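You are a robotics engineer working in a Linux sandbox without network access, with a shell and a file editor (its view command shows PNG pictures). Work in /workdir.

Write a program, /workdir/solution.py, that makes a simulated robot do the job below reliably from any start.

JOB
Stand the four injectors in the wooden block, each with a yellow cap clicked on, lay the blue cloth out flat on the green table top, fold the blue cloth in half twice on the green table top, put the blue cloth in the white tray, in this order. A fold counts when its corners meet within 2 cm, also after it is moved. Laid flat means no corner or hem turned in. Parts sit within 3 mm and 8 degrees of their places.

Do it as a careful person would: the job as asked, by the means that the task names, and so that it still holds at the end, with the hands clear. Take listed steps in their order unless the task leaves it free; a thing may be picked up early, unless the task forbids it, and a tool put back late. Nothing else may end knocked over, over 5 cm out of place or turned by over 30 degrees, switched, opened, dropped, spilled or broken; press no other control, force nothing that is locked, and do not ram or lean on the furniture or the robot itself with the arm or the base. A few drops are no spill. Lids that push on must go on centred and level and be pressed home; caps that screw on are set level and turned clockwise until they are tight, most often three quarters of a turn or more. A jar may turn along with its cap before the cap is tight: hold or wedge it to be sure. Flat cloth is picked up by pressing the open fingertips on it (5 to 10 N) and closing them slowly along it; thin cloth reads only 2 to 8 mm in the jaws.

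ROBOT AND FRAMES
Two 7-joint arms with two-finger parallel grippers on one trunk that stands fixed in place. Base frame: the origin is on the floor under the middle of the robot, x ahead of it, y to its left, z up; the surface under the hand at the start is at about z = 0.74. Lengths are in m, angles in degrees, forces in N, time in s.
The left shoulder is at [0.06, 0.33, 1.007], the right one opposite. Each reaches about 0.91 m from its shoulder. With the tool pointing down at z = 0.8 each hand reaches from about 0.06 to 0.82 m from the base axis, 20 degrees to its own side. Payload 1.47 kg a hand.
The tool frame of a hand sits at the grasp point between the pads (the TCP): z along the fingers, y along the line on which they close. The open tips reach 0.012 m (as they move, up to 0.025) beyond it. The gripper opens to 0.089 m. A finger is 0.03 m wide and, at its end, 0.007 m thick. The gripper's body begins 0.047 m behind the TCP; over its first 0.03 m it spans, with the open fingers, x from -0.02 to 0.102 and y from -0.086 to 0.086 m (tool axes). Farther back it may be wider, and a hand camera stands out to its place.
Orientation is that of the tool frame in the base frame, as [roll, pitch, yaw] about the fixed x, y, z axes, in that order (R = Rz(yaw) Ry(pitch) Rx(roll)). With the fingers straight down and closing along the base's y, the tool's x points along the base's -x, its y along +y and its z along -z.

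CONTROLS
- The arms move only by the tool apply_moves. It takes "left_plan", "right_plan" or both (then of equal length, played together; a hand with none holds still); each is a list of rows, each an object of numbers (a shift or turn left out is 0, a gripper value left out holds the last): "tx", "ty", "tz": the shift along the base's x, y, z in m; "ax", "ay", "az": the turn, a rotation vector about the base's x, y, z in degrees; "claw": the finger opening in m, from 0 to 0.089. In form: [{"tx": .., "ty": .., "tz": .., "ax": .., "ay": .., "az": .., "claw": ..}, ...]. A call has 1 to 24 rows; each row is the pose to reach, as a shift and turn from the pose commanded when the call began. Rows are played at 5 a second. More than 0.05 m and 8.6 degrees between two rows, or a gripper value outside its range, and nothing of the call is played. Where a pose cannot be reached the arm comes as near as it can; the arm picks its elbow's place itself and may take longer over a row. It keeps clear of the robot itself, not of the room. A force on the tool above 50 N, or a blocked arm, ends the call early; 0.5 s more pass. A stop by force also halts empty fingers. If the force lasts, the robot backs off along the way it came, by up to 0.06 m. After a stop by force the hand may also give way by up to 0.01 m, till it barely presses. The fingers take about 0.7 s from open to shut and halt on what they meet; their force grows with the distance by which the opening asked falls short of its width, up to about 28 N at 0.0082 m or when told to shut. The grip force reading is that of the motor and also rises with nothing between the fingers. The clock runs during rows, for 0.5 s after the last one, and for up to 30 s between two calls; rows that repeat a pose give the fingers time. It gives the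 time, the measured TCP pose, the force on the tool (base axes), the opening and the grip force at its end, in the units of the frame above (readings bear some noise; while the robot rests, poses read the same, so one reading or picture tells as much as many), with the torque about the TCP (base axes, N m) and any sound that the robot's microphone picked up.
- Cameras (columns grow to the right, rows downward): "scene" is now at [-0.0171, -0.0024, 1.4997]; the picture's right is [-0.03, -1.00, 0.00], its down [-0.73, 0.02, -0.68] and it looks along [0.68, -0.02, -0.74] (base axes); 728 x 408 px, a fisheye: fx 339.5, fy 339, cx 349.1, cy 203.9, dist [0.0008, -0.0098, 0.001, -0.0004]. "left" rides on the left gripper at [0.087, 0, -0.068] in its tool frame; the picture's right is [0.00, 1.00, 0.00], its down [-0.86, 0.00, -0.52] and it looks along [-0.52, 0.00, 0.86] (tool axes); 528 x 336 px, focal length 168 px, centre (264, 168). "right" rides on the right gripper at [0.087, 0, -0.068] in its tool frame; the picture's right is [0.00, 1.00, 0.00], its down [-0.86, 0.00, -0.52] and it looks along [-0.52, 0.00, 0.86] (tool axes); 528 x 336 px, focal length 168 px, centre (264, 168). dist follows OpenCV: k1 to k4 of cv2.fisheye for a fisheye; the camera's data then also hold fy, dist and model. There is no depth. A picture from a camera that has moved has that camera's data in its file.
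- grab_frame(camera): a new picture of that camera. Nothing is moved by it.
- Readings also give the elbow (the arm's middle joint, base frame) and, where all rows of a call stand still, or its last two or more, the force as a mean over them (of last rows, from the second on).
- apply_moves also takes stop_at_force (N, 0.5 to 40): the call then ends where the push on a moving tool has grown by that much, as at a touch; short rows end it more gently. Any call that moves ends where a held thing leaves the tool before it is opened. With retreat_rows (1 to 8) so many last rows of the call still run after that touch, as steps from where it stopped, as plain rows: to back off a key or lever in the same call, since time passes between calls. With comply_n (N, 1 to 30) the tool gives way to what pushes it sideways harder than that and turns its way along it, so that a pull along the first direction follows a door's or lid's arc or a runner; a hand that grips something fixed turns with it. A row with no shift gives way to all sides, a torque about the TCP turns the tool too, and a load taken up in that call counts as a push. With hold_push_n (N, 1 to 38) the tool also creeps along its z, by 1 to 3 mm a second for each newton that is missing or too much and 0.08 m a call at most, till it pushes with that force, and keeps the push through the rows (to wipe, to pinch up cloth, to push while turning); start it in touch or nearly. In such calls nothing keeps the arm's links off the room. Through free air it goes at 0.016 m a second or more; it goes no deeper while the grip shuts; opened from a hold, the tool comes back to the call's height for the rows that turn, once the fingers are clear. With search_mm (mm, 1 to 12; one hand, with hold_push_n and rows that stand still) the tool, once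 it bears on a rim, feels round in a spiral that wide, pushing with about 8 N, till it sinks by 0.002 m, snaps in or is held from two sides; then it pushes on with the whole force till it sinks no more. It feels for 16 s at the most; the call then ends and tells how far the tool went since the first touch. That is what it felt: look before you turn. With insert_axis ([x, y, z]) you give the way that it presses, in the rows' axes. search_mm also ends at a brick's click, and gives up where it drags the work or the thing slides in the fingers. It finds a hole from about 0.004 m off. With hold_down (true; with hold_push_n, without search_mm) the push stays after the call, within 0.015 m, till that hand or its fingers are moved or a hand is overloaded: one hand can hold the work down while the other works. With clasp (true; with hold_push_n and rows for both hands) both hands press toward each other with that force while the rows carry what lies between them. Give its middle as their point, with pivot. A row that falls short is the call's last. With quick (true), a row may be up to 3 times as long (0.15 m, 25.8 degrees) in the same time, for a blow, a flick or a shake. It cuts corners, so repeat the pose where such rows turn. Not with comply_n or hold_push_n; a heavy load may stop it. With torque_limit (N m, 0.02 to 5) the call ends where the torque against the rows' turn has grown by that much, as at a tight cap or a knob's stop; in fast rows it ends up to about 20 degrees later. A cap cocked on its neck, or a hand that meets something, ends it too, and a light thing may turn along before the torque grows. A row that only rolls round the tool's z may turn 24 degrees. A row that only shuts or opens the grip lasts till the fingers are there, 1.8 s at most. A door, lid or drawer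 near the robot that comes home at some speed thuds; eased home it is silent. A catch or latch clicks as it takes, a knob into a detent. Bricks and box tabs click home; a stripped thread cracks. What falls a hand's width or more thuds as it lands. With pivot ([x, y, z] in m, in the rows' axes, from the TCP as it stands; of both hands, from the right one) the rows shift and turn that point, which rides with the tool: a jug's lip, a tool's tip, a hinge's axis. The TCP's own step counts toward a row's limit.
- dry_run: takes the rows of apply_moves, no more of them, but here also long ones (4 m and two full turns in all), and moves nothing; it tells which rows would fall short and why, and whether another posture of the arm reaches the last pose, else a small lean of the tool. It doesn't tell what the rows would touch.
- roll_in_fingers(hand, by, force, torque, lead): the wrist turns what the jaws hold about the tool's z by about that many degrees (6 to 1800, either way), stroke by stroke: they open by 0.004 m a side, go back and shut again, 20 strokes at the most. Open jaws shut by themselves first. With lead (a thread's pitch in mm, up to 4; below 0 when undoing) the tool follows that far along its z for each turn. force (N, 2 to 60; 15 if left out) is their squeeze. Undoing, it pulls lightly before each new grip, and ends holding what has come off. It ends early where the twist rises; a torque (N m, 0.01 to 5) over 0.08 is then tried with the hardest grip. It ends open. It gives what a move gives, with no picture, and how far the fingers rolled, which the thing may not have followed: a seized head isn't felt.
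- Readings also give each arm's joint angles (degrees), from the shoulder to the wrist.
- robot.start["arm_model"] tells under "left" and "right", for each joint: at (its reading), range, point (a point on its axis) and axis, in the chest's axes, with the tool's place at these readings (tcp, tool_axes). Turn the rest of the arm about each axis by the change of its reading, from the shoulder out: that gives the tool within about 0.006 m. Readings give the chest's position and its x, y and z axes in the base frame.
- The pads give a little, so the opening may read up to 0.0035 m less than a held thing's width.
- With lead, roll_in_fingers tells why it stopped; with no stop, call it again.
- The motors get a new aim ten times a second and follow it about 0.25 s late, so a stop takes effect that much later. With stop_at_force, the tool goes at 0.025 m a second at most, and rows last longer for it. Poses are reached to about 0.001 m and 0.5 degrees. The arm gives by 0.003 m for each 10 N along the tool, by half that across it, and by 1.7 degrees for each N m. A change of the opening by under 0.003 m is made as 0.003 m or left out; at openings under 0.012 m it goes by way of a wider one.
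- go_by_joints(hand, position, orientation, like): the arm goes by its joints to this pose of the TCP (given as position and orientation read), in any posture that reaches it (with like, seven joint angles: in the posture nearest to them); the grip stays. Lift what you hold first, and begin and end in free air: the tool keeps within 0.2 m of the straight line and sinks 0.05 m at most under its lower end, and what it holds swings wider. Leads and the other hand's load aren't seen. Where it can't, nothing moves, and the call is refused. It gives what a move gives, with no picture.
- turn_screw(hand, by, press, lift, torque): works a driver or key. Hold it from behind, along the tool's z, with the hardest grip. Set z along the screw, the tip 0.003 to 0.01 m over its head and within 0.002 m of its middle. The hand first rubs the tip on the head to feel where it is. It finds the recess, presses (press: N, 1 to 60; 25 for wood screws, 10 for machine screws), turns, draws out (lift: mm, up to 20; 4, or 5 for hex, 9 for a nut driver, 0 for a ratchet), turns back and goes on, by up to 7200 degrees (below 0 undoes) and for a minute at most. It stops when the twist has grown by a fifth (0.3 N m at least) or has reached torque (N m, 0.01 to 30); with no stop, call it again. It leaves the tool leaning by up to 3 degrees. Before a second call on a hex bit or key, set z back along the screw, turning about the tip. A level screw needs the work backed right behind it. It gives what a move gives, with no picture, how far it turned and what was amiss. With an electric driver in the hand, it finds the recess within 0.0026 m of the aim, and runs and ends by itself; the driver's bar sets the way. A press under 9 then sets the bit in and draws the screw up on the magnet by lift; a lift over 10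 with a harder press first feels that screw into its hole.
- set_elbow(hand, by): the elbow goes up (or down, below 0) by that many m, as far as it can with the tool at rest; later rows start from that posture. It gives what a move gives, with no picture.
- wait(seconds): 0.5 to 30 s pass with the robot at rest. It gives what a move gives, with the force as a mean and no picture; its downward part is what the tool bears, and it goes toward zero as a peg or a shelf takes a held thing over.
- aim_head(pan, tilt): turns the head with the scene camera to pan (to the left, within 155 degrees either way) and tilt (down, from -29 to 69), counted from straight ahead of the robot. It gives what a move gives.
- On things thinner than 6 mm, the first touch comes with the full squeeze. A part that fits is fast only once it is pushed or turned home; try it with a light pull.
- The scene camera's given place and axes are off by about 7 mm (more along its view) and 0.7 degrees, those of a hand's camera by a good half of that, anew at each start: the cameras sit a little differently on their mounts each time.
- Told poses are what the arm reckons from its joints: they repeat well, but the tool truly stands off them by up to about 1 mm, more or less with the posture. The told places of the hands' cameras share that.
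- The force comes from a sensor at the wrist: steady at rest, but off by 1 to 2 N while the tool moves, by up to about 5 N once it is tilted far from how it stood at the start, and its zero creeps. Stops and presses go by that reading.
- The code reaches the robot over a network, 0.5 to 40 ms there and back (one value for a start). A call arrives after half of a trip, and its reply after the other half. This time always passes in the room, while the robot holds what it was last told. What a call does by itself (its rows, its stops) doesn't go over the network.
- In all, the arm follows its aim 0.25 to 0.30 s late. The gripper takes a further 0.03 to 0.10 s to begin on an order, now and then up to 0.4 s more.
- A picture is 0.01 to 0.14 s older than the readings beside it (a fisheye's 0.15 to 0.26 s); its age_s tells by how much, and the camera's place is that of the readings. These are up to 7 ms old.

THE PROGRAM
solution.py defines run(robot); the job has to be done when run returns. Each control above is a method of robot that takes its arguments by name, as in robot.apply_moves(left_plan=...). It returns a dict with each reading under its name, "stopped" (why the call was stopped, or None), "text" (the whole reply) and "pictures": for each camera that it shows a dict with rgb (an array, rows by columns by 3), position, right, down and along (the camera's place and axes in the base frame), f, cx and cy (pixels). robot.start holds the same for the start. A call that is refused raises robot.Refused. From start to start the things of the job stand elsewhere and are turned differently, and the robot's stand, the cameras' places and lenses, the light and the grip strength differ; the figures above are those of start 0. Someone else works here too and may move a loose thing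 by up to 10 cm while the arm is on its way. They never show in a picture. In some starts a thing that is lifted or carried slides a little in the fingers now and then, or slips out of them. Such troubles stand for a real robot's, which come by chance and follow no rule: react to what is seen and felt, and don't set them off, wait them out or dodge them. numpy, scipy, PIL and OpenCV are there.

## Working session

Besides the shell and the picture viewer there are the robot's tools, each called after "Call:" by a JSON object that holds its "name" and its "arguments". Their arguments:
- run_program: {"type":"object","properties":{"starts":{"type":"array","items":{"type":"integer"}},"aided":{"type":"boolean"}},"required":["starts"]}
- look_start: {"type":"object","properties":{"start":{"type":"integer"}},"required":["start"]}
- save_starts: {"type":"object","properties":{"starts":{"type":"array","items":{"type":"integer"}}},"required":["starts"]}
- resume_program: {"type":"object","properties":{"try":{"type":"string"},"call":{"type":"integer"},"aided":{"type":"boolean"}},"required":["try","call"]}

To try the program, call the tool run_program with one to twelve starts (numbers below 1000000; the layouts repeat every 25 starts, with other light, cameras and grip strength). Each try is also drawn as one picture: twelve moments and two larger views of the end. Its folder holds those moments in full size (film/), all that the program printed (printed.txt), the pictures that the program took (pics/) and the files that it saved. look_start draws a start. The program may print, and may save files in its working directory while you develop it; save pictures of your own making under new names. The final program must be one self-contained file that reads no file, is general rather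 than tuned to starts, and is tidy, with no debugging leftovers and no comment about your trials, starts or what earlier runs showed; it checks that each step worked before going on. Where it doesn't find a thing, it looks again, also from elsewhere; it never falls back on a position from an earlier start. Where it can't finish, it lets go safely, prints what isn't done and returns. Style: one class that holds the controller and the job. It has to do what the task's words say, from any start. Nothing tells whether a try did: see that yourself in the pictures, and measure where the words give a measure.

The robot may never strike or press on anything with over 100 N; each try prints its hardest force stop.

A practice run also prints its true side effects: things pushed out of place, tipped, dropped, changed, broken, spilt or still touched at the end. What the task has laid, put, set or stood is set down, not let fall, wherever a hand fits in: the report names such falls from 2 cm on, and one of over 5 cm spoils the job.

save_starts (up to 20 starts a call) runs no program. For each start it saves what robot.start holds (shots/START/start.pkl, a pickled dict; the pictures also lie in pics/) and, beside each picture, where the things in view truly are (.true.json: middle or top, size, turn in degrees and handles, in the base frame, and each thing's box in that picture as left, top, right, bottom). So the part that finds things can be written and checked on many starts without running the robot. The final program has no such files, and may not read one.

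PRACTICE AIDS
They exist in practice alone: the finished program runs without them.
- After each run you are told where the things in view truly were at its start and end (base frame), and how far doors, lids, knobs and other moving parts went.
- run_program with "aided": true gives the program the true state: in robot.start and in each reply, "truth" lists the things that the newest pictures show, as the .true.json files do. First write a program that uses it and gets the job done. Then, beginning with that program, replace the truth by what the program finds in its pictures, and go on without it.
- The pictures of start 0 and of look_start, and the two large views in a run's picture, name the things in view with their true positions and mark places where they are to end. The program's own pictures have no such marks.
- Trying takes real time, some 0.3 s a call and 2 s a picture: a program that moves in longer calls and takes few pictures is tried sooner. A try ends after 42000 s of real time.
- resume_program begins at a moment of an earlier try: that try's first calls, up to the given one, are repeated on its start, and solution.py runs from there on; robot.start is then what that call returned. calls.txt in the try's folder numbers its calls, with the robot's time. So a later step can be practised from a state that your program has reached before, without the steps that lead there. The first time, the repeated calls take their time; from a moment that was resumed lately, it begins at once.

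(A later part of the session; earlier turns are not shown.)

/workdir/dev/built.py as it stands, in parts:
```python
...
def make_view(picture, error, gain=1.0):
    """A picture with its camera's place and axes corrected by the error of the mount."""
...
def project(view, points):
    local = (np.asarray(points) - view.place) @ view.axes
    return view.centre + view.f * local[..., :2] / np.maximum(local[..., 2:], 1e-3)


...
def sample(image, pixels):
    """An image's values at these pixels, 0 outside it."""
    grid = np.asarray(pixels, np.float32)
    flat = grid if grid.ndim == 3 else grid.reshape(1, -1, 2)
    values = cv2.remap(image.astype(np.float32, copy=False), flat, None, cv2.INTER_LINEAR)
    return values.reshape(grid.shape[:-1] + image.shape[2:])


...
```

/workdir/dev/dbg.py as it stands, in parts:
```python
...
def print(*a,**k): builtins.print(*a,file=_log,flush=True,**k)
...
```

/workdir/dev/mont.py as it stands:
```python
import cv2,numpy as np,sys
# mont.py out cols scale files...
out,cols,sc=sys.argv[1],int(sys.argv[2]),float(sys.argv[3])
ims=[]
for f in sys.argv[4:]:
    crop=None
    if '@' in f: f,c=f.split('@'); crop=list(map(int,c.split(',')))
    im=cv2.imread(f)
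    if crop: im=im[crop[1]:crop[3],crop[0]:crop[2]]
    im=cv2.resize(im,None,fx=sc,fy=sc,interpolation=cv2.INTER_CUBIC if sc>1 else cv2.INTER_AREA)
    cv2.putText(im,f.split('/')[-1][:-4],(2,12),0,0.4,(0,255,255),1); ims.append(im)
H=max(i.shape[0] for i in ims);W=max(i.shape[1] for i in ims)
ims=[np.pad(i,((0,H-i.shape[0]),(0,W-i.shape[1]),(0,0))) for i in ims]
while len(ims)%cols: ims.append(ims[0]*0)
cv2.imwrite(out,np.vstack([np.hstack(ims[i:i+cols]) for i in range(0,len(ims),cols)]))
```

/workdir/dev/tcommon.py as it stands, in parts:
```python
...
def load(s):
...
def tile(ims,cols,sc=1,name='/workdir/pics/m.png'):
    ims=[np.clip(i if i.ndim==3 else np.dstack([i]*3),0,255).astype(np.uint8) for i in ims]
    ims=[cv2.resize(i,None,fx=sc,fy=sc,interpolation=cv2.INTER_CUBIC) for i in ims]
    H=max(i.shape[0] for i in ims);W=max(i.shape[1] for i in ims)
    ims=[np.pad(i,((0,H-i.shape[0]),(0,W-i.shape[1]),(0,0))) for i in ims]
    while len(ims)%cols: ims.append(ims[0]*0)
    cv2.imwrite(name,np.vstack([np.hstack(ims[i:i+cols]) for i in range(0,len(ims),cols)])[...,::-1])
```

```bash
cd /workdir && ls && ls dev && cat b.sh v.sh && cat dev/00_head.py && cat dev/02_pictures.py
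```

```text
__pycache__
b.sh
data
dev
dev_old
pics
runs
shots
solution.py
start0
tab.py
v.sh
00_head.py
02_pictures.py
10_motion.py
base0.py
build.py
built.py
dbg.py
e1.py
e10.py
e11.py
e2.py
e3.py
e4.py
e5.py
e6.py
e7.py
e8.py
e9.py
ecommon.py
mont.py
show.py
t1.py
tcommon.py
#!/bin/bash
cd /workdir; (cat dev/ecommon.py; echo; cat "$@") > /tmp/x.py; python3 dev/build.py /tmp/x.py; python3 -m py_compile solution.py
#!/bin/bash
# v.sh run n : log + montage of last n pics
cd /workdir; cat runs/$1/log.txt | sed 's/np.float64//g; s/array//g' | cut -c1-230; python3 dev/mont.py pics/m.png ${3:-3} ${4:-1.3} $(ls runs/$1/pics/*.png | tail -$2 | sed 's/\(right\|left\).png$/&@110,0,420,240/; s/scene.png$/&@260,100,570,340/')
"""Stand four capped injectors in the block, then spread, fold and put away the blue cloth."""
from itertools import combinations, product
from types import SimpleNamespace as Record

import cv2
import numpy as np
from scipy import ndimage
from scipy.optimize import least_squares, minimize
from scipy.spatial.transform import Rotation

HANDS = ("left", "right")
OTHER = {"left": "right", "right": "left"}
SIDE = {"left": 1.0, "right": -1.0}
UP = np.array([0.0, 0.0, 1.0])
DOWN = np.diag([1.0, -1.0, -1.0])
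OPEN = 0.089
TIP = 0.025
CAMERA_AT = np.array([0.087, 0.0, -0.068])
CAMERA_ALONG = np.array([-0.5175, 0.0, 0.8557])


class Trouble(Exception):
    """A step could not be done."""


# ---------------------------------------------------------------------- geometry

def unit(v):
    v = np.asarray(v, float)
    return v / max(np.linalg.norm(v), 1e-12)


def apart(a, b):
    """The level distance between two places."""
    return float(np.hypot(a[0] - b[0], a[1] - b[1]))


def heading(degrees):
    return np.array([np.cos(np.radians(degrees)), np.sin(np.radians(degrees)), 0.0])


def bearing(v):
    return float(np.degrees(np.arctan2(v[1], v[0])))


def wrap(degrees, period=360.0):
    return (degrees + period / 2) % period - period / 2


def at(xy, z):
    return np.array([xy[0], xy[1], z], float)


def spin(vector):
    """The rotation matrix of a rotation vector in radians."""
    return cv2.Rodrigues(np.asarray(vector, float))[0]


def attitude(yaw, pitch=0.0, roll=0.0):
    """Tool axes, counted from fingers down and camera ahead; a pitch below 0 points the fingers ahead."""
    return Rotation.from_euler("ZYX", [yaw, pitch, roll], degrees=True).as_matrix() @ DOWN


def tip_reach(opening):
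    """How far the fingertips stand beyond the TCP at this opening."""
    return -0.030 + np.sqrt(0.055 ** 2 - (opening / 2 - 0.009) ** 2)


def arm_chain(model, joints):
    """The tool's place and axes in the chest's frame, and the Jacobian, at these joint angles."""
    turn, shift, points, axes = np.eye(3), np.zeros(3), [], []
    for point, axis, change in zip(model.point, model.axis, np.radians(joints - model.at)):
        points.append(turn @ point + shift)
        axes.append(turn @ axis)
        turn = turn @ spin(axis * change)
        shift = points[-1] - turn @ point
    place = turn @ model.tcp + shift
    return place, turn @ model.tool_axes.T, np.hstack([np.cross(axes, place - points), axes]).T


def strain(joints):
    """0 for a posture at ease, 1 and more near a joint's end, full stretch or the straight wrist."""
    if joints is None:
        return np.inf
    return max(0.0, (-joints[1] - 30) / 35, (joints[3] - 135) / 35, (75 - joints[3]) / 35,
               (abs(joints[4]) - 60) / 60, (50 - joints[5]) / 30, (joints[5] - 125) / 30,
               (abs(joints[6]) - 125) / 40)


# ---------------------------------------------------------------------- pictures

def gripper_mask(shape):
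    """The pixels of a hand's picture that its own open gripper leaves free."""
    mask = np.ones(shape, np.uint8)
    outline = np.array([(0, 336), (0, 300), (85, 285), (128, 232), (168, 197), (198, 197), (206, 232), (180, 275)])
    cv2.fillPoly(mask, [np.vstack([outline, (outline * [-1, 1] + [528, 0])[::-1]]).astype(np.int32)], 0)
    return mask > 0


def make_view(picture, error, gain=1.0):
    """A picture with its camera's place and axes corrected by the error of the mount."""
    told = np.array([picture["right"], picture["down"], picture["along"]], float).T
    rgb = np.asarray(picture["rgb"], np.float32) * gain
    return Record(picture=picture, rgb=rgb, free=gripper_mask(rgb.shape[:2]),
                  place=np.asarray(picture["position"], float) + told @ error[:3], axes=told @ spin(error[3:]),
                  f=picture["f"], centre=np.array([picture["cx"], picture["cy"]]) - 0.5)


def project(view, points):
    local = (np.asarray(points) - view.place) @ view.axes
    return view.centre + view.f * local[..., :2] / np.maximum(local[..., 2:], 1e-3)


def rays(view, pixels):
    flat = (np.asarray(pixels, float) - view.centre) / view.f
    return np.concatenate([flat, np.ones_like(flat[..., :1])], axis=-1) @ view.axes.T


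def on_level(view, pixels, z):
    """Where the rays through these pixels meet the level z."""
    ray = rays(view, pixels)
    return view.place + ray * (z - view.place[2]) / np.minimum(ray[..., 2:], -1e-3)


def sample(image, pixels):
    """An image's values at these pixels, 0 outside it."""
    grid = np.asarray(pixels, np.float32)
    flat = grid if grid.ndim == 3 else grid.reshape(1, -1, 2)
    values = cv2.remap(image.astype(np.float32, copy=False), flat, None, cv2.INTER_LINEAR)
    return values.reshape(grid.shape[:-1] + image.shape[2:])


def level_grid(middle, half, step):
    """Places on the level of a middle point; rows run along x, columns along y."""
    along_x, along_y = (np.arange(-round(h / step), round(h / step) + 1) * step for h in np.broadcast_to(half, 2))
    return np.asarray(middle, float) + np.stack(np.meshgrid(along_x, along_y, [0.0], indexing="ij"), axis=-1)[:, :, 0]


def from_above(view, grid):
    """The colours that a view shows at the places of a grid, and which of these it sees."""
    pixels = project(view, grid)
    return sample(view.rgb, pixels), sample(view.free, pixels) > 0.99


def tints(rgb):
    """Red against green and blue against green, both free of brightness."""
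    logs = np.log(rgb + 6.0)
    return logs[..., 0] - logs[..., 1], logs[..., 2] - logs[..., 1]


def is_green(rgb):
    red, blue = tints(rgb)
    return (red < -0.12) & (blue < -0.06) & (rgb[..., 1] > 25)


def table_matches(views, middle):
    """Pixel pairs that show the same spot of the table's pattern in two views."""
    grid = level_grid(middle, 0.17, 0.001)
    maps = []
    for view in views:
        rgb, seen = from_above(view, grid)
        pattern = np.dstack([tints(rgb)[0], np.log(rgb.sum(axis=-1) + 18.0)])
        pattern = cv2.GaussianBlur(pattern, (0, 0), 1.2) - cv2.GaussianBlur(pattern, (0, 0), 7.0)
        plain = cv2.blur(is_green(rgb).astype(np.float32), (41, 41)) > 0.45
        near = np.linalg.norm(grid - view.place, axis=-1) < 0.34
        maps.append((pattern, ndimage.minimum_filter(seen, 51, mode="constant") & plain & near))
    matches = []
    for a, b in combinations(range(len(views)), 2):
        usable = maps[a][1] & maps[b][1]
        usable[:36] = usable[-36:] = usable[:, :36] = usable[:, -36:] = False
        spots = cv2.goodFeaturesToTrack(maps[a][0][..., 0].copy(), 40, 0.02, 16, mask=usable.astype(np.uint8), blockSize=15)
        for column, row in [] if spots is None else spots[:, 0].astype(int):
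            patch = maps[a][0][row - 17:row + 18, column - 17:column + 18]
            score = cv2.matchTemplate(maps[b][0][row - 35:row + 36, column - 35:column + 36], patch, cv2.TM_CCOEFF_NORMED)
            i, k = np.unravel_index(np.argmax(score), score.shape)
            if score[i, k] > 0.7 and 0 < i < 36 and 0 < k < 36:
                fine = [(s[0] - s[2]) / (2 * (s[0] - 2 * s[1] + s[2]) - 1e-9) for s in (score[i - 1:i + 2, k], score[i, k - 1:k + 2])]
                moved = grid[row, column] + at(np.add(fine, [i - 18, k - 18]) * 0.001, 0)
                matches.append((a, b, *project(views[a], grid[row, column]), *project(views[b], moved)))
    return np.array(matches).reshape(-1, 6)


def mount_error(pictures, middle):
    """The camera's shift and turn on its mount that make its views of the table agree, and how well they do."""
    error = np.zeros(6)
    for _ in range(2):
        views = [make_view(picture, error) for picture in pictures]
        matches = table_matches(views, middle)
        if len(matches) < 25:
            return error, np.inf

        def misfit(trial):
            ends = np.zeros((2, len(matches), 3))
            for index, picture in enumerate(pictures):
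                view = make_view(picture, trial)
                for end in range(2):
                    own = matches[:, end] == index
                    ends[end, own] = on_level(view, matches[own, 2 + 2 * end:4 + 2 * end], middle[2])
            return np.r_[(ends[0] - ends[1])[:, :2].ravel() / 0.0005, trial / np.repeat([0.004, 0.008], 3)]

        fit = least_squares(misfit, error, loss="soft_l1", x_scale=0.005)
        error = fit.x
    return error, float(np.median(np.abs(fit.fun)) * 0.0005)
```

```bash
cd /workdir && cat dev/10_motion.py dev/dbg.py dev/e11.py dev/tcommon.py dev/build.py; nproc; free -g
```

```text
class Job:
    """The controller of the two arms, and the job that they do."""

    def __init__(self, robot):
        self.robot = robot
        self.state = robot.start
        self.models = {hand: Record(**{key: np.array(value, float) for key, value in robot.start["arm_model"][hand].items()})
                       for hand in HANDS}
        self.chest = np.array(robot.start["chest position"], float)
        self.mounts = {hand: np.zeros(6) for hand in HANDS}
        self.gains = {hand: np.ones(3, np.float32) for hand in HANDS}
        self.table = 0.74

    # ------------------------------------------------------------------ readings

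    def call(self, name, **arguments):
        reply = getattr(self.robot, name)(**arguments)
        if "left_position" in reply:
            self.state = reply
        return reply

    def position(self, hand):
        return np.array(self.state[hand + "_position"], float)

    def axes(self, hand):
        return Rotation.from_euler("xyz", self.state[hand + "_orientation"], degrees=True).as_matrix()

    def joints(self, hand):
        return np.array(self.state[hand + "_joint angles"], float)

    def width(self, hand):
        return self.state[hand + "_gripper_width"]

    def force(self, hand):
        return np.array(self.state[hand + "_force"], float)

    # ------------------------------------------------------------------ postures

    def azimuth(self, hand, place):
        """The direction from the hand's shoulder to a place."""
        return bearing(np.asarray(place) - self.chest - self.models[hand].point[0])

    def posture(self, hand, place, axes, near=None):
        """The joint angles of the plain elbow-up posture for a pose, or None; near is a posture to go on from."""
        if near is None:
            swing = self.azimuth(hand, place - 0.2 * axes[:, 2])
            twist = wrap(bearing(axes[:, 0] + np.cross(axes[:, 1], -UP)) - swing)
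            joints = np.array([-SIDE[hand] * swing, 0.0, 0.0, 110.0, 0.0, 70.0, SIDE[hand] * twist])
        else:
            joints = np.array(near, float)
        moving = [0, 1, 3, 4, 5, 6]
        for _ in range(30):
            reached, turned, jacobian = arm_chain(self.models[hand], joints)
            miss = np.r_[place - self.chest - reached, cv2.Rodrigues(axes @ turned.T)[0][:, 0]]
            if np.abs(miss).max() < 0.001:
                if near is None:
                    joints[6] = wrap(joints[6])
                return joints
            part = jacobian[:, moving]
            change = np.degrees(np.linalg.solve(part.T @ part + 1e-4 * np.eye(6), part.T @ miss))
            joints[moving] += change * min(1.0, 20.0 / np.abs(change).max())
        return None

    def path_strain(self, hand, poses):
        """The worst strain of the arm along a path of poses."""
        joints, worst = None, 0.0
        for place, axes in self.between(poses, 0.06, 20.0):
            joints = self.posture(hand, place, axes, joints)
            worst = max(worst, strain(joints))
            if worst > 2:
                break
        return worst

    def leaning(self, hand, place, yaw):
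        """A pose with the fingers down, leaning outward only as much as the reach demands."""
        place = np.asarray(place, float)
        across = heading(self.azimuth(hand, place) - 90)
        for lean in range(0, 64, 4):
            axes = spin(across * np.radians(lean)) @ attitude(yaw)
            joints = self.posture(hand, place, axes)
            if joints is not None and joints[3] > 58:
                break
        return place, axes

    # ------------------------------------------------------------------ moving

    @staticmethod
    def steps(start, end, step, turn):
        angle = Rotation.from_matrix(end[1] @ start[1].T).magnitude()
        return max(int(np.ceil(max(np.linalg.norm(end[0] - start[0]) / step, np.degrees(angle) / turn) - 1e-6)), 1)

    @staticmethod
    def leg(start, end, count):
        vector = Rotation.from_matrix(end[1] @ start[1].T).as_rotvec()
        return [(start[0] + (end[0] - start[0]) * part, spin(vector * part) @ start[1])
                for part in np.arange(1, count + 1) / count]

    def between(self, poses, step, turn):
        """The poses along a path, no farther apart than a step and a turn."""
        return poses[:1] + [pose for start, end in zip(poses, poses[1:])
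                            for pose in self.leg(start, end, self.steps(start, end, step, turn))]

    def pose(self, hand):
        return self.position(hand), self.axes(hand)

    def follow(self, paths, step=0.04, claws=None, **options):
        """Lead the hands together through their waypoints, each a pose or a place; tell whether they got there."""
        ends = {hand: self.pose(hand) for hand in paths}
        tracks = {hand: [] for hand in paths}
        for points in zip(*paths.values()):
            starts = ends
            ends = {hand: (np.asarray(point[0], float), point[1]) if isinstance(point, tuple)
                    else (np.asarray(point, float), starts[hand][1]) for hand, point in zip(paths, points)}
            count = max(self.steps(starts[hand], ends[hand], step, 7.5) for hand in paths)
            for hand in paths:
                tracks[hand] += self.leg(starts[hand], ends[hand], count)
        for first in range(0, len(next(iter(tracks.values()))), 22):
            plans = {}
            for hand, track in tracks.items():
                place, axes = self.pose(hand)
                rows = [dict(zip(("tx", "ty", "tz", "ax", "ay", "az"), map(float, np.r_[
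                    goal - place, Rotation.from_matrix(turned @ axes.T).as_rotvec(degrees=True)])))
                    for goal, turned in track[first:first + 22]]
                if claws and hand in claws:
                    rows = [dict(row, claw=float(claws[hand])) for row in rows]
                plans[hand + "_plan"] = rows + rows[-1:] * 2
            if self.call("apply_moves", **plans, **options)["stopped"]:
                return False
        return all(np.linalg.norm(self.position(hand) - ends[hand][0]) < 0.005 for hand in paths)

    def move(self, hand, place, axes=None, claw=None, **options):
        goal = (place, self.axes(hand) if axes is None else axes)
        return self.follow({hand: [goal]}, claws=None if claw is None else {hand: claw}, **options)

    def shift(self, hand, by, **options):
        return self.move(hand, self.position(hand) + by, **options)

    def grip(self, hands, opening):
        hands = [hands] if isinstance(hands, str) else hands
        self.call("apply_moves", **{hand + "_plan": [{"claw": float(opening)}] for hand in hands})

    def swing(self, hand, place, axes):
        """Go by the joints, through free air, to a pose in the plain posture."""
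        joints = self.posture(hand, np.asarray(place, float), axes)
        if joints is None:
            raise Trouble(f"the {hand} hand cannot reach where it has to go")
        self.call("go_by_joints", hand=hand, position=[float(v) for v in place], like=[float(v) for v in joints],
                  orientation=[float(v) for v in Rotation.from_matrix(axes).as_euler("xyz", degrees=True)])

    def view(self, hand):
        """A new picture of a hand's camera, with its pose and its colours set right."""
        picture = self.call("grab_frame", camera=hand)["pictures"][hand]
        return make_view(picture, self.mounts[hand], self.gains[hand])

import time, pickle, builtins, os
np.set_printoptions(precision=4,suppress=True,linewidth=200,legacy='1.25')
_log=open('log.txt','w')
def print(*a,**k): builtins.print(*a,file=_log,flush=True,**k)
START=int(os.getcwd().split('start')[-1]) if 'start' in os.getcwd() else 0
class Dbg(Job):
    truth=None; n=0
    def call(s,name,**k):
        s.n+=1
        o=Job.call(s,name,**k)
        if o.get('truth'): s.truth=o['truth']
        if o.get('stopped') and not k.get('stop_at_force'): print('  #%d STOP'%s.n,name,o['stopped'])
        for line in o['text'].split('\n'):
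            if line.strip() and line!='taken' and not line.startswith(('stopped in','left_','right_','clock','chest','head pan','left joints','right joints','truth')): print('  #%d TEXT'%s.n,line[:300])
        return o
    def follow(s,paths,**k):
        ok=Job.follow(s,paths,**k)
        if not ok and not s.state.get('stopped'):
            for h in paths: print('  #%d SHORT'%s.n,h,paths[h][-1][0],s.position(h),s.joints(h))
        return ok
    def things(s,n): return [t for t in (s.truth or s.robot.start.get('truth') or []) if t['name']==n]
    def pic(s,c): return s.call('grab_frame',camera=c)['pictures'][c]
    def cl(s,tag='',cam='scene'):
        s.pic(cam)
        for c in s.things('blue cloth'):
            print('#%d %.1f %s'%(s.n,s.state['clock'],tag),c['own_corners'],c['lies_open'],c['top_z'],'w',s.width('left'),s.width('right'))
            return np.array(c['own_corners'])
def spread(k): return max(np.linalg.norm(a-b) for a in k for b in k)
def run(robot):
    j=Dbg(robot); D={}
    j.swing('left',[0.45,0.3,1.05],attitude(0)); j.swing('right',[0.45,-0.3,1.05],attitude(0))
    print(j.joints('left'),j.posture('left',*j.pose('left')),j.joints('right'),j.posture('right',*j.pose('right')))
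    a=attitude(90,-110); cam=np.array([0.45,-0.03,1.12])
    j.swing('right',cam-a@CAMERA_AT,a); print(j.joints('right'),j.posture('right',*j.pose('right')))
    def shot(t): j.call('wait',seconds=0.5); D[t]=dict(j.pic('right'),tcp=j.position('left'),axes=j.axes('left'),w=j.width('left'))
    j.move('left',[0.45,0.2,1.03],attitude(90))
    for w in (0,0.03,0.06,0.089):
        j.grip('left',w); shot('back%d'%(w*1000))
    j.move('left',[0.45,0.2,1.03],attitude(0)); j.grip('left',0.03); shot('side')
    j.move('left',[0.45,0.17,1.10]); shot('side2')
    j.move('left',[0.45,0.17,1.10],attitude(90)); shot('back2')
    pickle.dump(D,open('data.pkl','wb'))
import pickle,time,sys,glob
exec(''.join(open(p).read() for p in sorted(glob.glob('/workdir/dev/0[0-9]_*.py'))))
np.set_printoptions(precision=3,suppress=True,linewidth=200)
E=pickle.load(open('/workdir/data/E.pkl','rb'))
def load(s):
    D=pickle.load(open('/workdir/data/d%d.pkl'%s,'rb')); V={}
    for t,p in D.items():
        v=make_view(p,E[s,p['hand']]); V[t]=v
    for h in HANDS:
        c=np.median(np.vstack([v.rgb[is_green(v.rgb)&v.free] for t,v in V.items() if t.startswith('cal_'+h)]),axis=0)
        for t,v in V.items():
            if D[t]['hand']==h: v.rgb=v.rgb*(np.array([86,110,90],np.float32)/c)
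    T={}
    for p in D.values():
        for t in p['truth']: T[(t['name'],tuple(t.get('centre',t.get('top'))))]=t
    return V,list(T.values())
def tile(ims,cols,sc=1,name='/workdir/pics/m.png'):
    ims=[np.clip(i if i.ndim==3 else np.dstack([i]*3),0,255).astype(np.uint8) for i in ims]
    ims=[cv2.resize(i,None,fx=sc,fy=sc,interpolation=cv2.INTER_CUBIC) for i in ims]
    H=max(i.shape[0] for i in ims);W=max(i.shape[1] for i in ims)
    ims=[np.pad(i,((0,H-i.shape[0]),(0,W-i.shape[1]),(0,0))) for i in ims]
    while len(ims)%cols: ims.append(ims[0]*0)
    cv2.imwrite(name,np.vstack([np.hstack(ims[i:i+cols]) for i in range(0,len(ims),cols)])[...,::-1])
import sys,glob
parts=sorted(glob.glob('/workdir/dev/[0-9][0-9]_*.py'))
s=''.join(open(p).read() for p in parts)
if len(sys.argv)>1:
    s=s.replace('\ndef run(robot):','\ndef run_final(robot):')
    s+='\n'+open('/workdir/dev/dbg.py').read()+'\n'+open(sys.argv[1]).read()
open('/workdir/solution.py','w').write(s)
open('/workdir/dev/built.py','w').write(s)
2
               total        used        free      shared  buff/cache   available
Mem:               3           0           3           0           0           3
Swap:              0           0           0
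```

Call:
{"name": "run_program", "arguments": {"starts": [1], "aided": true}}

```text
start 1: the program ran to its end; ended at 36 s after 26 calls; force stops 0; side effects: none; picture: runs/022_start1/film.png
truly, at the start (base frame, m): tested injector middle [0.57, 0.344, 0.802], turned -90.0 degrees; tested injector middle [0.57, 0.298, 0.802], turned -90.0 degrees; tested injector middle [0.57, 0.252, 0.802], turned -90.0 degrees; tested injector middle [0.57, 0.206, 0.802], turned -90.0 degrees; yellow dust cap middle [0.528, 0.278, 0.759], turned -95.0 degrees; yellow dust cap middle [0.524, 0.373, 0.759], turned 161.0 degrees; yellow dust cap middle [0.529, 0.33, 0.759], turned 143.0 degrees; yellow dust cap middle [0.407, 0.355, 0.759], turned 63.0 degrees; blue cloth middle [0.413, -0.366, 0.757], its own corners [[0.519, -0.292, 0.741], [0.479, -0.402, 0.741], [0.343, -0.378, 0.741], [0.331, -0.284, 0.741]], 29% lying open; green table top top [0.67, 0.09, 0.74], turned -90.0 degrees; cloth tray top [0.74, 0.275, 0.744], turned -90.0 degrees; carrying block middle [0.472, 0.275, 0.777], turned -90.0 degrees; injector board middle [0.48, 0.275, 0.77], turned -90.0 degrees; red peg middle [0.685, -0.255, 0.746], turned -4.0 degrees; orange t-shirt middle [0.463, 0.555, 0.783], its own corners (two of the hem, then the upper outer ends) [[0.344, 0.555, 0.749], [0.502, 0.571, 0.745], [0.364, 0.44, 0.756], [0.385, 0.636, 0.749]], the middle of its top edge [0.591, 0.484, 0.746], 14% lying open; yellow peg middle [0.685, -0.305, 0.746], turned 5.0 degrees
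truly, at the end (base frame, m): tested injector middle [0.57, 0.344, 0.802], turned -90.0 degrees; tested injector middle [0.57, 0.298, 0.802], turned -90.0 degrees; tested injector middle [0.57, 0.252, 0.802], turned -90.0 degrees; tested injector middle [0.57, 0.206, 0.802], turned -90.0 degrees; yellow dust cap middle [0.528, 0.278, 0.759], turned -95.0 degrees; yellow dust cap middle [0.524, 0.373, 0.759], turned 161.0 degrees; yellow dust cap middle [0.529, 0.33, 0.759], turned 143.0 degrees; yellow dust cap middle [0.407, 0.355, 0.759], turned 63.0 degrees; blue cloth middle [0.413, -0.366, 0.757], its own corners [[0.519, -0.292, 0.741], [0.479, -0.402, 0.741], [0.343, -0.378, 0.741], [0.331, -0.284, 0.741]], 29% lying open; green table top top [0.67, 0.09, 0.74], turned -90.0 degrees; cloth tray top [0.74, 0.275, 0.744], turned -90.0 degrees; carrying block middle [0.472, 0.275, 0.777], turned -90.0 degrees; injector board middle [0.48, 0.275, 0.77], turned -90.0 degrees
```

```bash
cd /workdir && cat runs/022_start1/log.txt; cat > /tmp/g.py <<'E'
exec(open('/workdir/dev/tcommon.py').read())
D=pickle.load(open('/workdir/runs/022_start1/data.pkl','rb'))
ims=[]
for t,p in D.items():
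    v=make_view(p,np.zeros(6)); a=p['axes']; print(t,p['w'])
    # ortho on tool plane
    u=np.arange(-0.13,0.13,0.0005); w=np.arange(-0.17,0.04,0.0005)
    ax=a[:,1] if t.startswith('back') else a[:,0]
    off=-0.012*a[:,0] if t.startswith('back') else 0
    g=p['tcp']+off+u[None,:,None]*ax+w[:,None,None]*a[:,2]
    im=np.clip(sample(v.rgb,project(v,g))*1.3,0,255).astype(np.uint8).copy()
    for k in np.arange(-0.12,0.121,0.02):
        c=int(round((k+0.13)/0.0005)); im[::4,c]=(255,0,0) if abs(k)>1e-6 else (0,255,0)
    for k in np.arange(-0.16,0.039,0.02):
        c=int(round((k+0.17)/0.0005)); im[c,::4]=(255,0,0) if abs(k)>1e-6 else (0,255,0)
    ims.append(im)
tile(ims[:6],3)
E
python3 /tmp/g.py
```

```text
[  4.3 -17.    0.2 120.6  -0.1  76.6   4.3] [  4.4212 -17.0461   0.     120.652   -0.0863  76.5952   4.3452] [  4.4 -17.2   0.2 120.9  -0.1  76.2   4.5] [  4.5272 -17.2219   0.     120.9206  -0.1084  76.21     4.5538]
[  20.1   13.9    1.8  132.1  118.6   94.8 -148.5] [  21.8218   13.8752    0.      132.1283  118.9003   95.0348 -148.3209]
back0 0.0
back30 0.03
back60 0.0599
back89 0.0888
side 0.0297
side2 0.0297
back2 0.0297
```

View /workdir/pics/m.png

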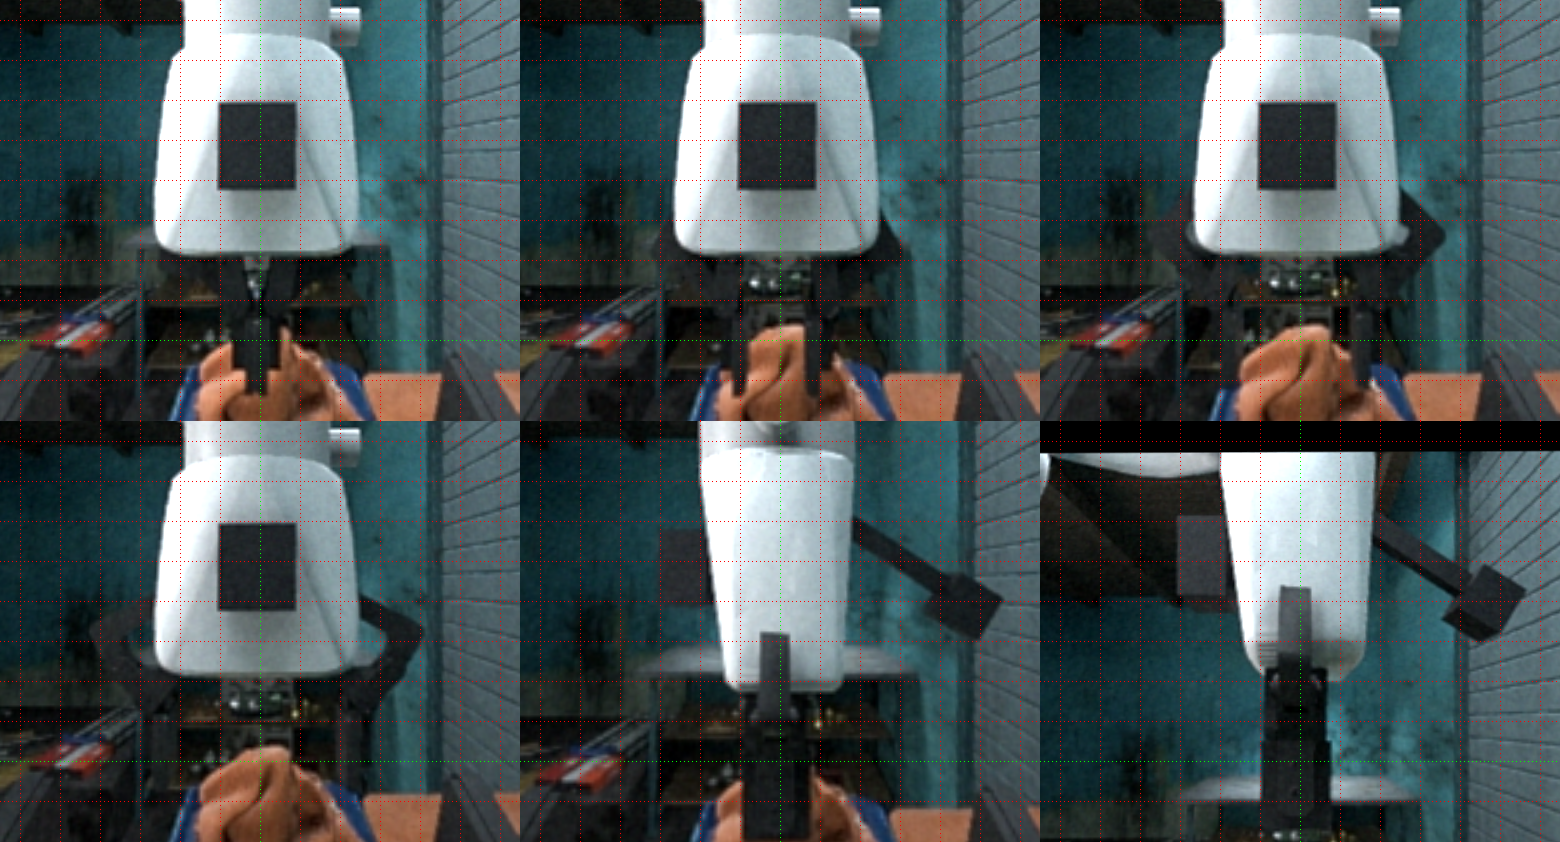

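```bash
cd /workdir && cat > /tmp/g.py <<'E'
exec(open('/workdir/dev/tcommon.py').read())
D=pickle.load(open('/workdir/runs/022_start1/data.pkl','rb'))
ims=[]
for t in ['back0','back30','back60','back89','back2','side2']:
    p=D[t]
    v=make_view(p,np.zeros(6)); a=p['axes']; print(t,p['w'])
    s=0.0003
    u=np.arange(-0.078,0.078,s); w=np.arange(-0.07,0.035,s)
    ax=a[:,1] if t.startswith('back') else a[:,0]
    off=-0.015*a[:,0] if t.startswith('back') else 0.025*a[:,1]*np.sign((v.place-p['tcp'])@a[:,1])
    g=p['tcp']+off+u[None,:,None]*ax+w[:,None,None]*a[:,2]
    im=np.clip(255*(sample(v.rgb,project(v,g))/110)**0.8,0,255).astype(np.uint8).copy()
    for k in np.arange(-0.07,0.071,0.01):
        c=int(round((k+0.078)/s)); im[::5,c]=(255,0,0) if abs(k)>1e-6 else (0,255,0)
    for k in np.arange(-0.06,0.031,0.01):
        c=int(round((k+0.07)/s)); im[c,::5]=(255,0,0) if abs(k)>1e-6 else (0,255,0)
    ims.append(im)
tile(ims[:6],3)
E
python3 /tmp/g.py
```

```text
back0 0.0
back30 0.03
back60 0.0599
back89 0.0888
back2 0.0297
side2 0.0297
```

View /workdir/pics/m.png

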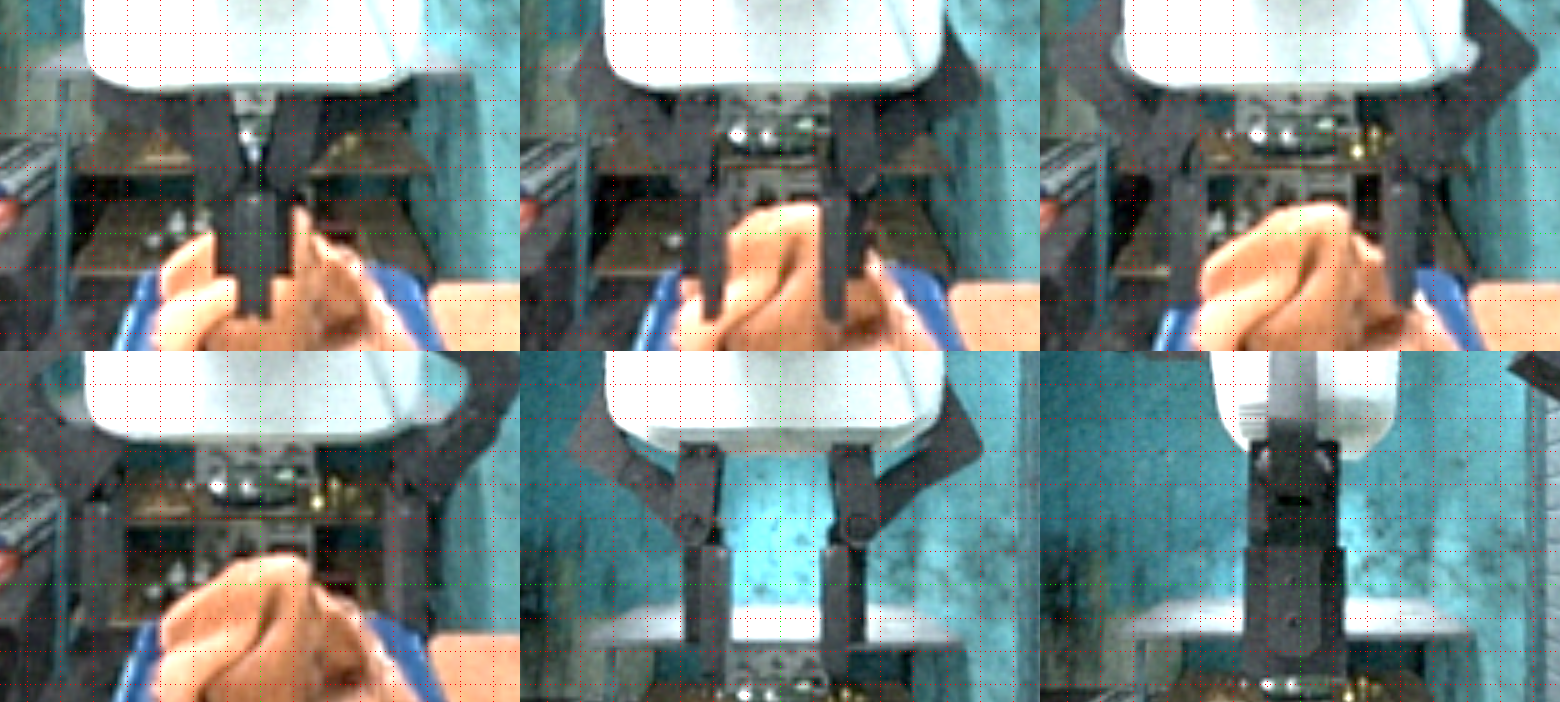

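```bash
cd /workdir && ls shots; ls shots/3 shots/3/pics; cat tab.py; python3 - <<'E'
import json,glob,numpy as np
for s in range(15):
    T={}
    for f in glob.glob('shots/%d/pics/*.true.json'%s):
        d=json.load(open(f)); 
        for t in (d if isinstance(d,list) else d.get('things',d)):
            T[(t['name'],tuple(t.get('centre',t.get('top'))))]=t
    T=list(T.values())
    b=[t for t in T if t['name']=='carrying block']
    if s==3: print([t for t in T if 'cap' in t['name'] or t['name']=='tested injector'][:8:3])
    c=np.array(b[0]['centre'])+[0.008,0,0]
    print(s,c[:2].round(3))
    for n in ('tested injector','yellow dust cap'):
        print('   ',n[:3],[(*((np.array(t['centre'])-[c[0],c[1],0.74])*1000).round().astype(int).tolist(),int(t.get('turn',t.get('yaw',0))),int(t.get('tilt',0))) for t in T if t['name']==n])
E
```

```text
0
1
10
11
12
13
14
2
3
4
5
6
7
8
9
shots/3:
pics
start.pkl

shots/3/pics:
000_left.json
000_left.png
000_left.true.json
000_right.json
000_right.png
000_right.true.json
000_scene.json
000_scene.png
000_scene.true.json
import json,pickle,numpy as np,sys
for i in range(8,15):
    d=pickle.load(open(f'shots/{i}/start.pkl','rb'))
    th={}
    for c in ['scene','left','right']:
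        try: t=json.load(open(f'shots/{i}/pics/000_{c}.true.json'))['things']
        except: continue
        for x in t: th[(x['name'],tuple(x.get('centre',x.get('top'))))]=x
    g=lambda n:[x for k,x in th.items() if k[0]==n]
    if not g("injector board"): continue
    B=g("injector board")[0]; a=np.radians(B['yaw']+90); R=np.array([[np.cos(a),np.sin(a)],[-np.sin(a),np.cos(a)]])
    loc=lambda x:(np.round(R@(np.array(x.get('centre',x.get('top'))[:2])-B['centre'][:2])*1000).astype(int).tolist(),round((x.get('centre',x.get('top'))[2]-B['foot_top_z'][0])*1000))
    print('==',i,'board',B['centre'],B['yaw'],B['size'],'chest',d['chest position'],'L',d['left_position'],d['left_orientation'],'R',d['right_position'])
    for n in ['green table top','carrying block','white tray','laundry tray']:
        for x in g(n): print('  ',n,loc(x),x['yaw']-B['yaw'],x['size'],end=';')
    print()
    print('   inj',[(loc(x),x['yaw']-B['yaw'],x['tilt']) for x in g('tested injector')])
    print('   cap',[(loc(x),x['tilt']) for x in g('yellow dust cap')])
    for x in g('blue cloth'): print('   cloth',x['centre'],loc(x),x['lies_open'],x['top_z'])
    print('   ',set(k[0] for k in th)-{'green table top','carrying block','white tray','laundry tray','tested injector','yellow dust cap','blue cloth','injector board','orange t-shirt','cloth tray'})
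0 [0.43  0.425]
    tes [(49, 15, 25, 80, 94), (-78, 4, 25, 96, 94), (90, -23, 62, -90, 0), (90, -69, 62, -90, 0)]
    yel [(-130, 30, 19, 31, 0), (-116, -138, 7, -14, 180), (-71, 76, 19, -96, 0), (-106, -52, 19, 127, 0)]
1 [0.48  0.275]
    tes [(90, 69, 62, -90, 0), (90, 23, 62, -90, 0), (90, -23, 62, -90, 0), (90, -69, 62, -90, 0)]
    yel [(48, 3, 19, -95, 0), (44, 98, 19, 161, 0), (49, 55, 19, 143, 0), (-73, 80, 19, 63, 0)]
2 [0.43  0.325]
    tes [(90, 69, 62, -90, 0), (50, -1, 25, 97, 94), (90, -23, 62, -90, 0), (91, -146, 13, -173, 90)]
    yel [(-62, 33, 19, 149, 0), (-73, 90, 19, 63, 0), (-119, -31, 19, 176, 0), (-107, -95, 19, -57, 0)]
[{'name': 'tested injector', 'centre': [0.525, 0.381, 0.784], 'size': [0.025, 0.025, 0.09], 'yaw': -92.0, 'tilt': 12, 'foot_top_z': [0.737, 0.831], 'box': [319, 158, 330, 181]}, {'name': 'tested injector', 'centre': [0.478, 0.138, 0.753], 'size': [0.025, 0.025, 0.09], 'yaw': -114.0, 'tilt': 90, 'foot_top_z': [0.74, 0.765], 'box': [214, 128, 229, 161]}, {'name': 'yellow dust cap', 'centre': [0.285, 0.384, 0.748], 'size': [0.017, 0.017, 0.014], 'yaw': 47.0, 'tilt': 89, 'foot_top_z': [0.736, 0.761], 'box': [337, 38, 350, 53]}]
3 [0.43  0.275]
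    tes [(95, 106, 44, -92, 12), (-76, 25, 25, 85, 94), (90, -23, 62, -90, 0), (48, -137, 13, -114, 90)]
    yel [(-119, 31, 19, 75, 0), (-150, -28, 9, 88, 90), (-145, 109, 8, 47, 89), (-124, -74, 19, -95, 0)]
4 [0.58  0.375]
    tes [(43, 12, 24, 27, 90), (53, 84, 24, -16, 90), (90, -23, 62, -90, 0), (90, -69, 62, -90, 0)]
    yel [(-95, 69, 19, -90, 0), (-121, -132, 7, 0, 180), (-93, -136, 7, 27, 180)]
5 [0.48  0.275]
    tes [(90, 69, 62, -90, 0), (90, 23, 62, -90, 0), (90, -23, 62, -90, 0), (90, -69, 62, -90, 0)]
    yel [(-123, 77, 19, 44, 0), (-88, 48, 19, -179, 0), (-122, -24, 19, -65, 0), (54, 66, 19, -178, 0)]
6 [0.38  0.275]
    tes [(-97, 6, 25, 1, 94), (90, 23, 62, -90, 0), (51, 27, 25, -82, 94), (-90, -91, 24, 123, 90)]
    yel [(-68, 58, 19, 59, 0), (100, -110, 7, -55, 0), (-143, -72, 8, -90, 90), (-129, 94, 19, -62, 0)]
7 [0.48  0.325]
    tes [(46, 83, 24, 25, 90), (90, 23, 62, -90, 0), (90, -23, 62, -90, 0), (90, -69, 62, -90, 0)]
    yel [(-119, 79, 19, 56, 0), (-63, 92, 19, -14, 0), (-57, 15, 19, 6, 0), (49, 40, 19, -113, 0)]Traceback (most recent call last):
  File "<stdin>", line 11, in <module>
IndexError: list index out of range
```

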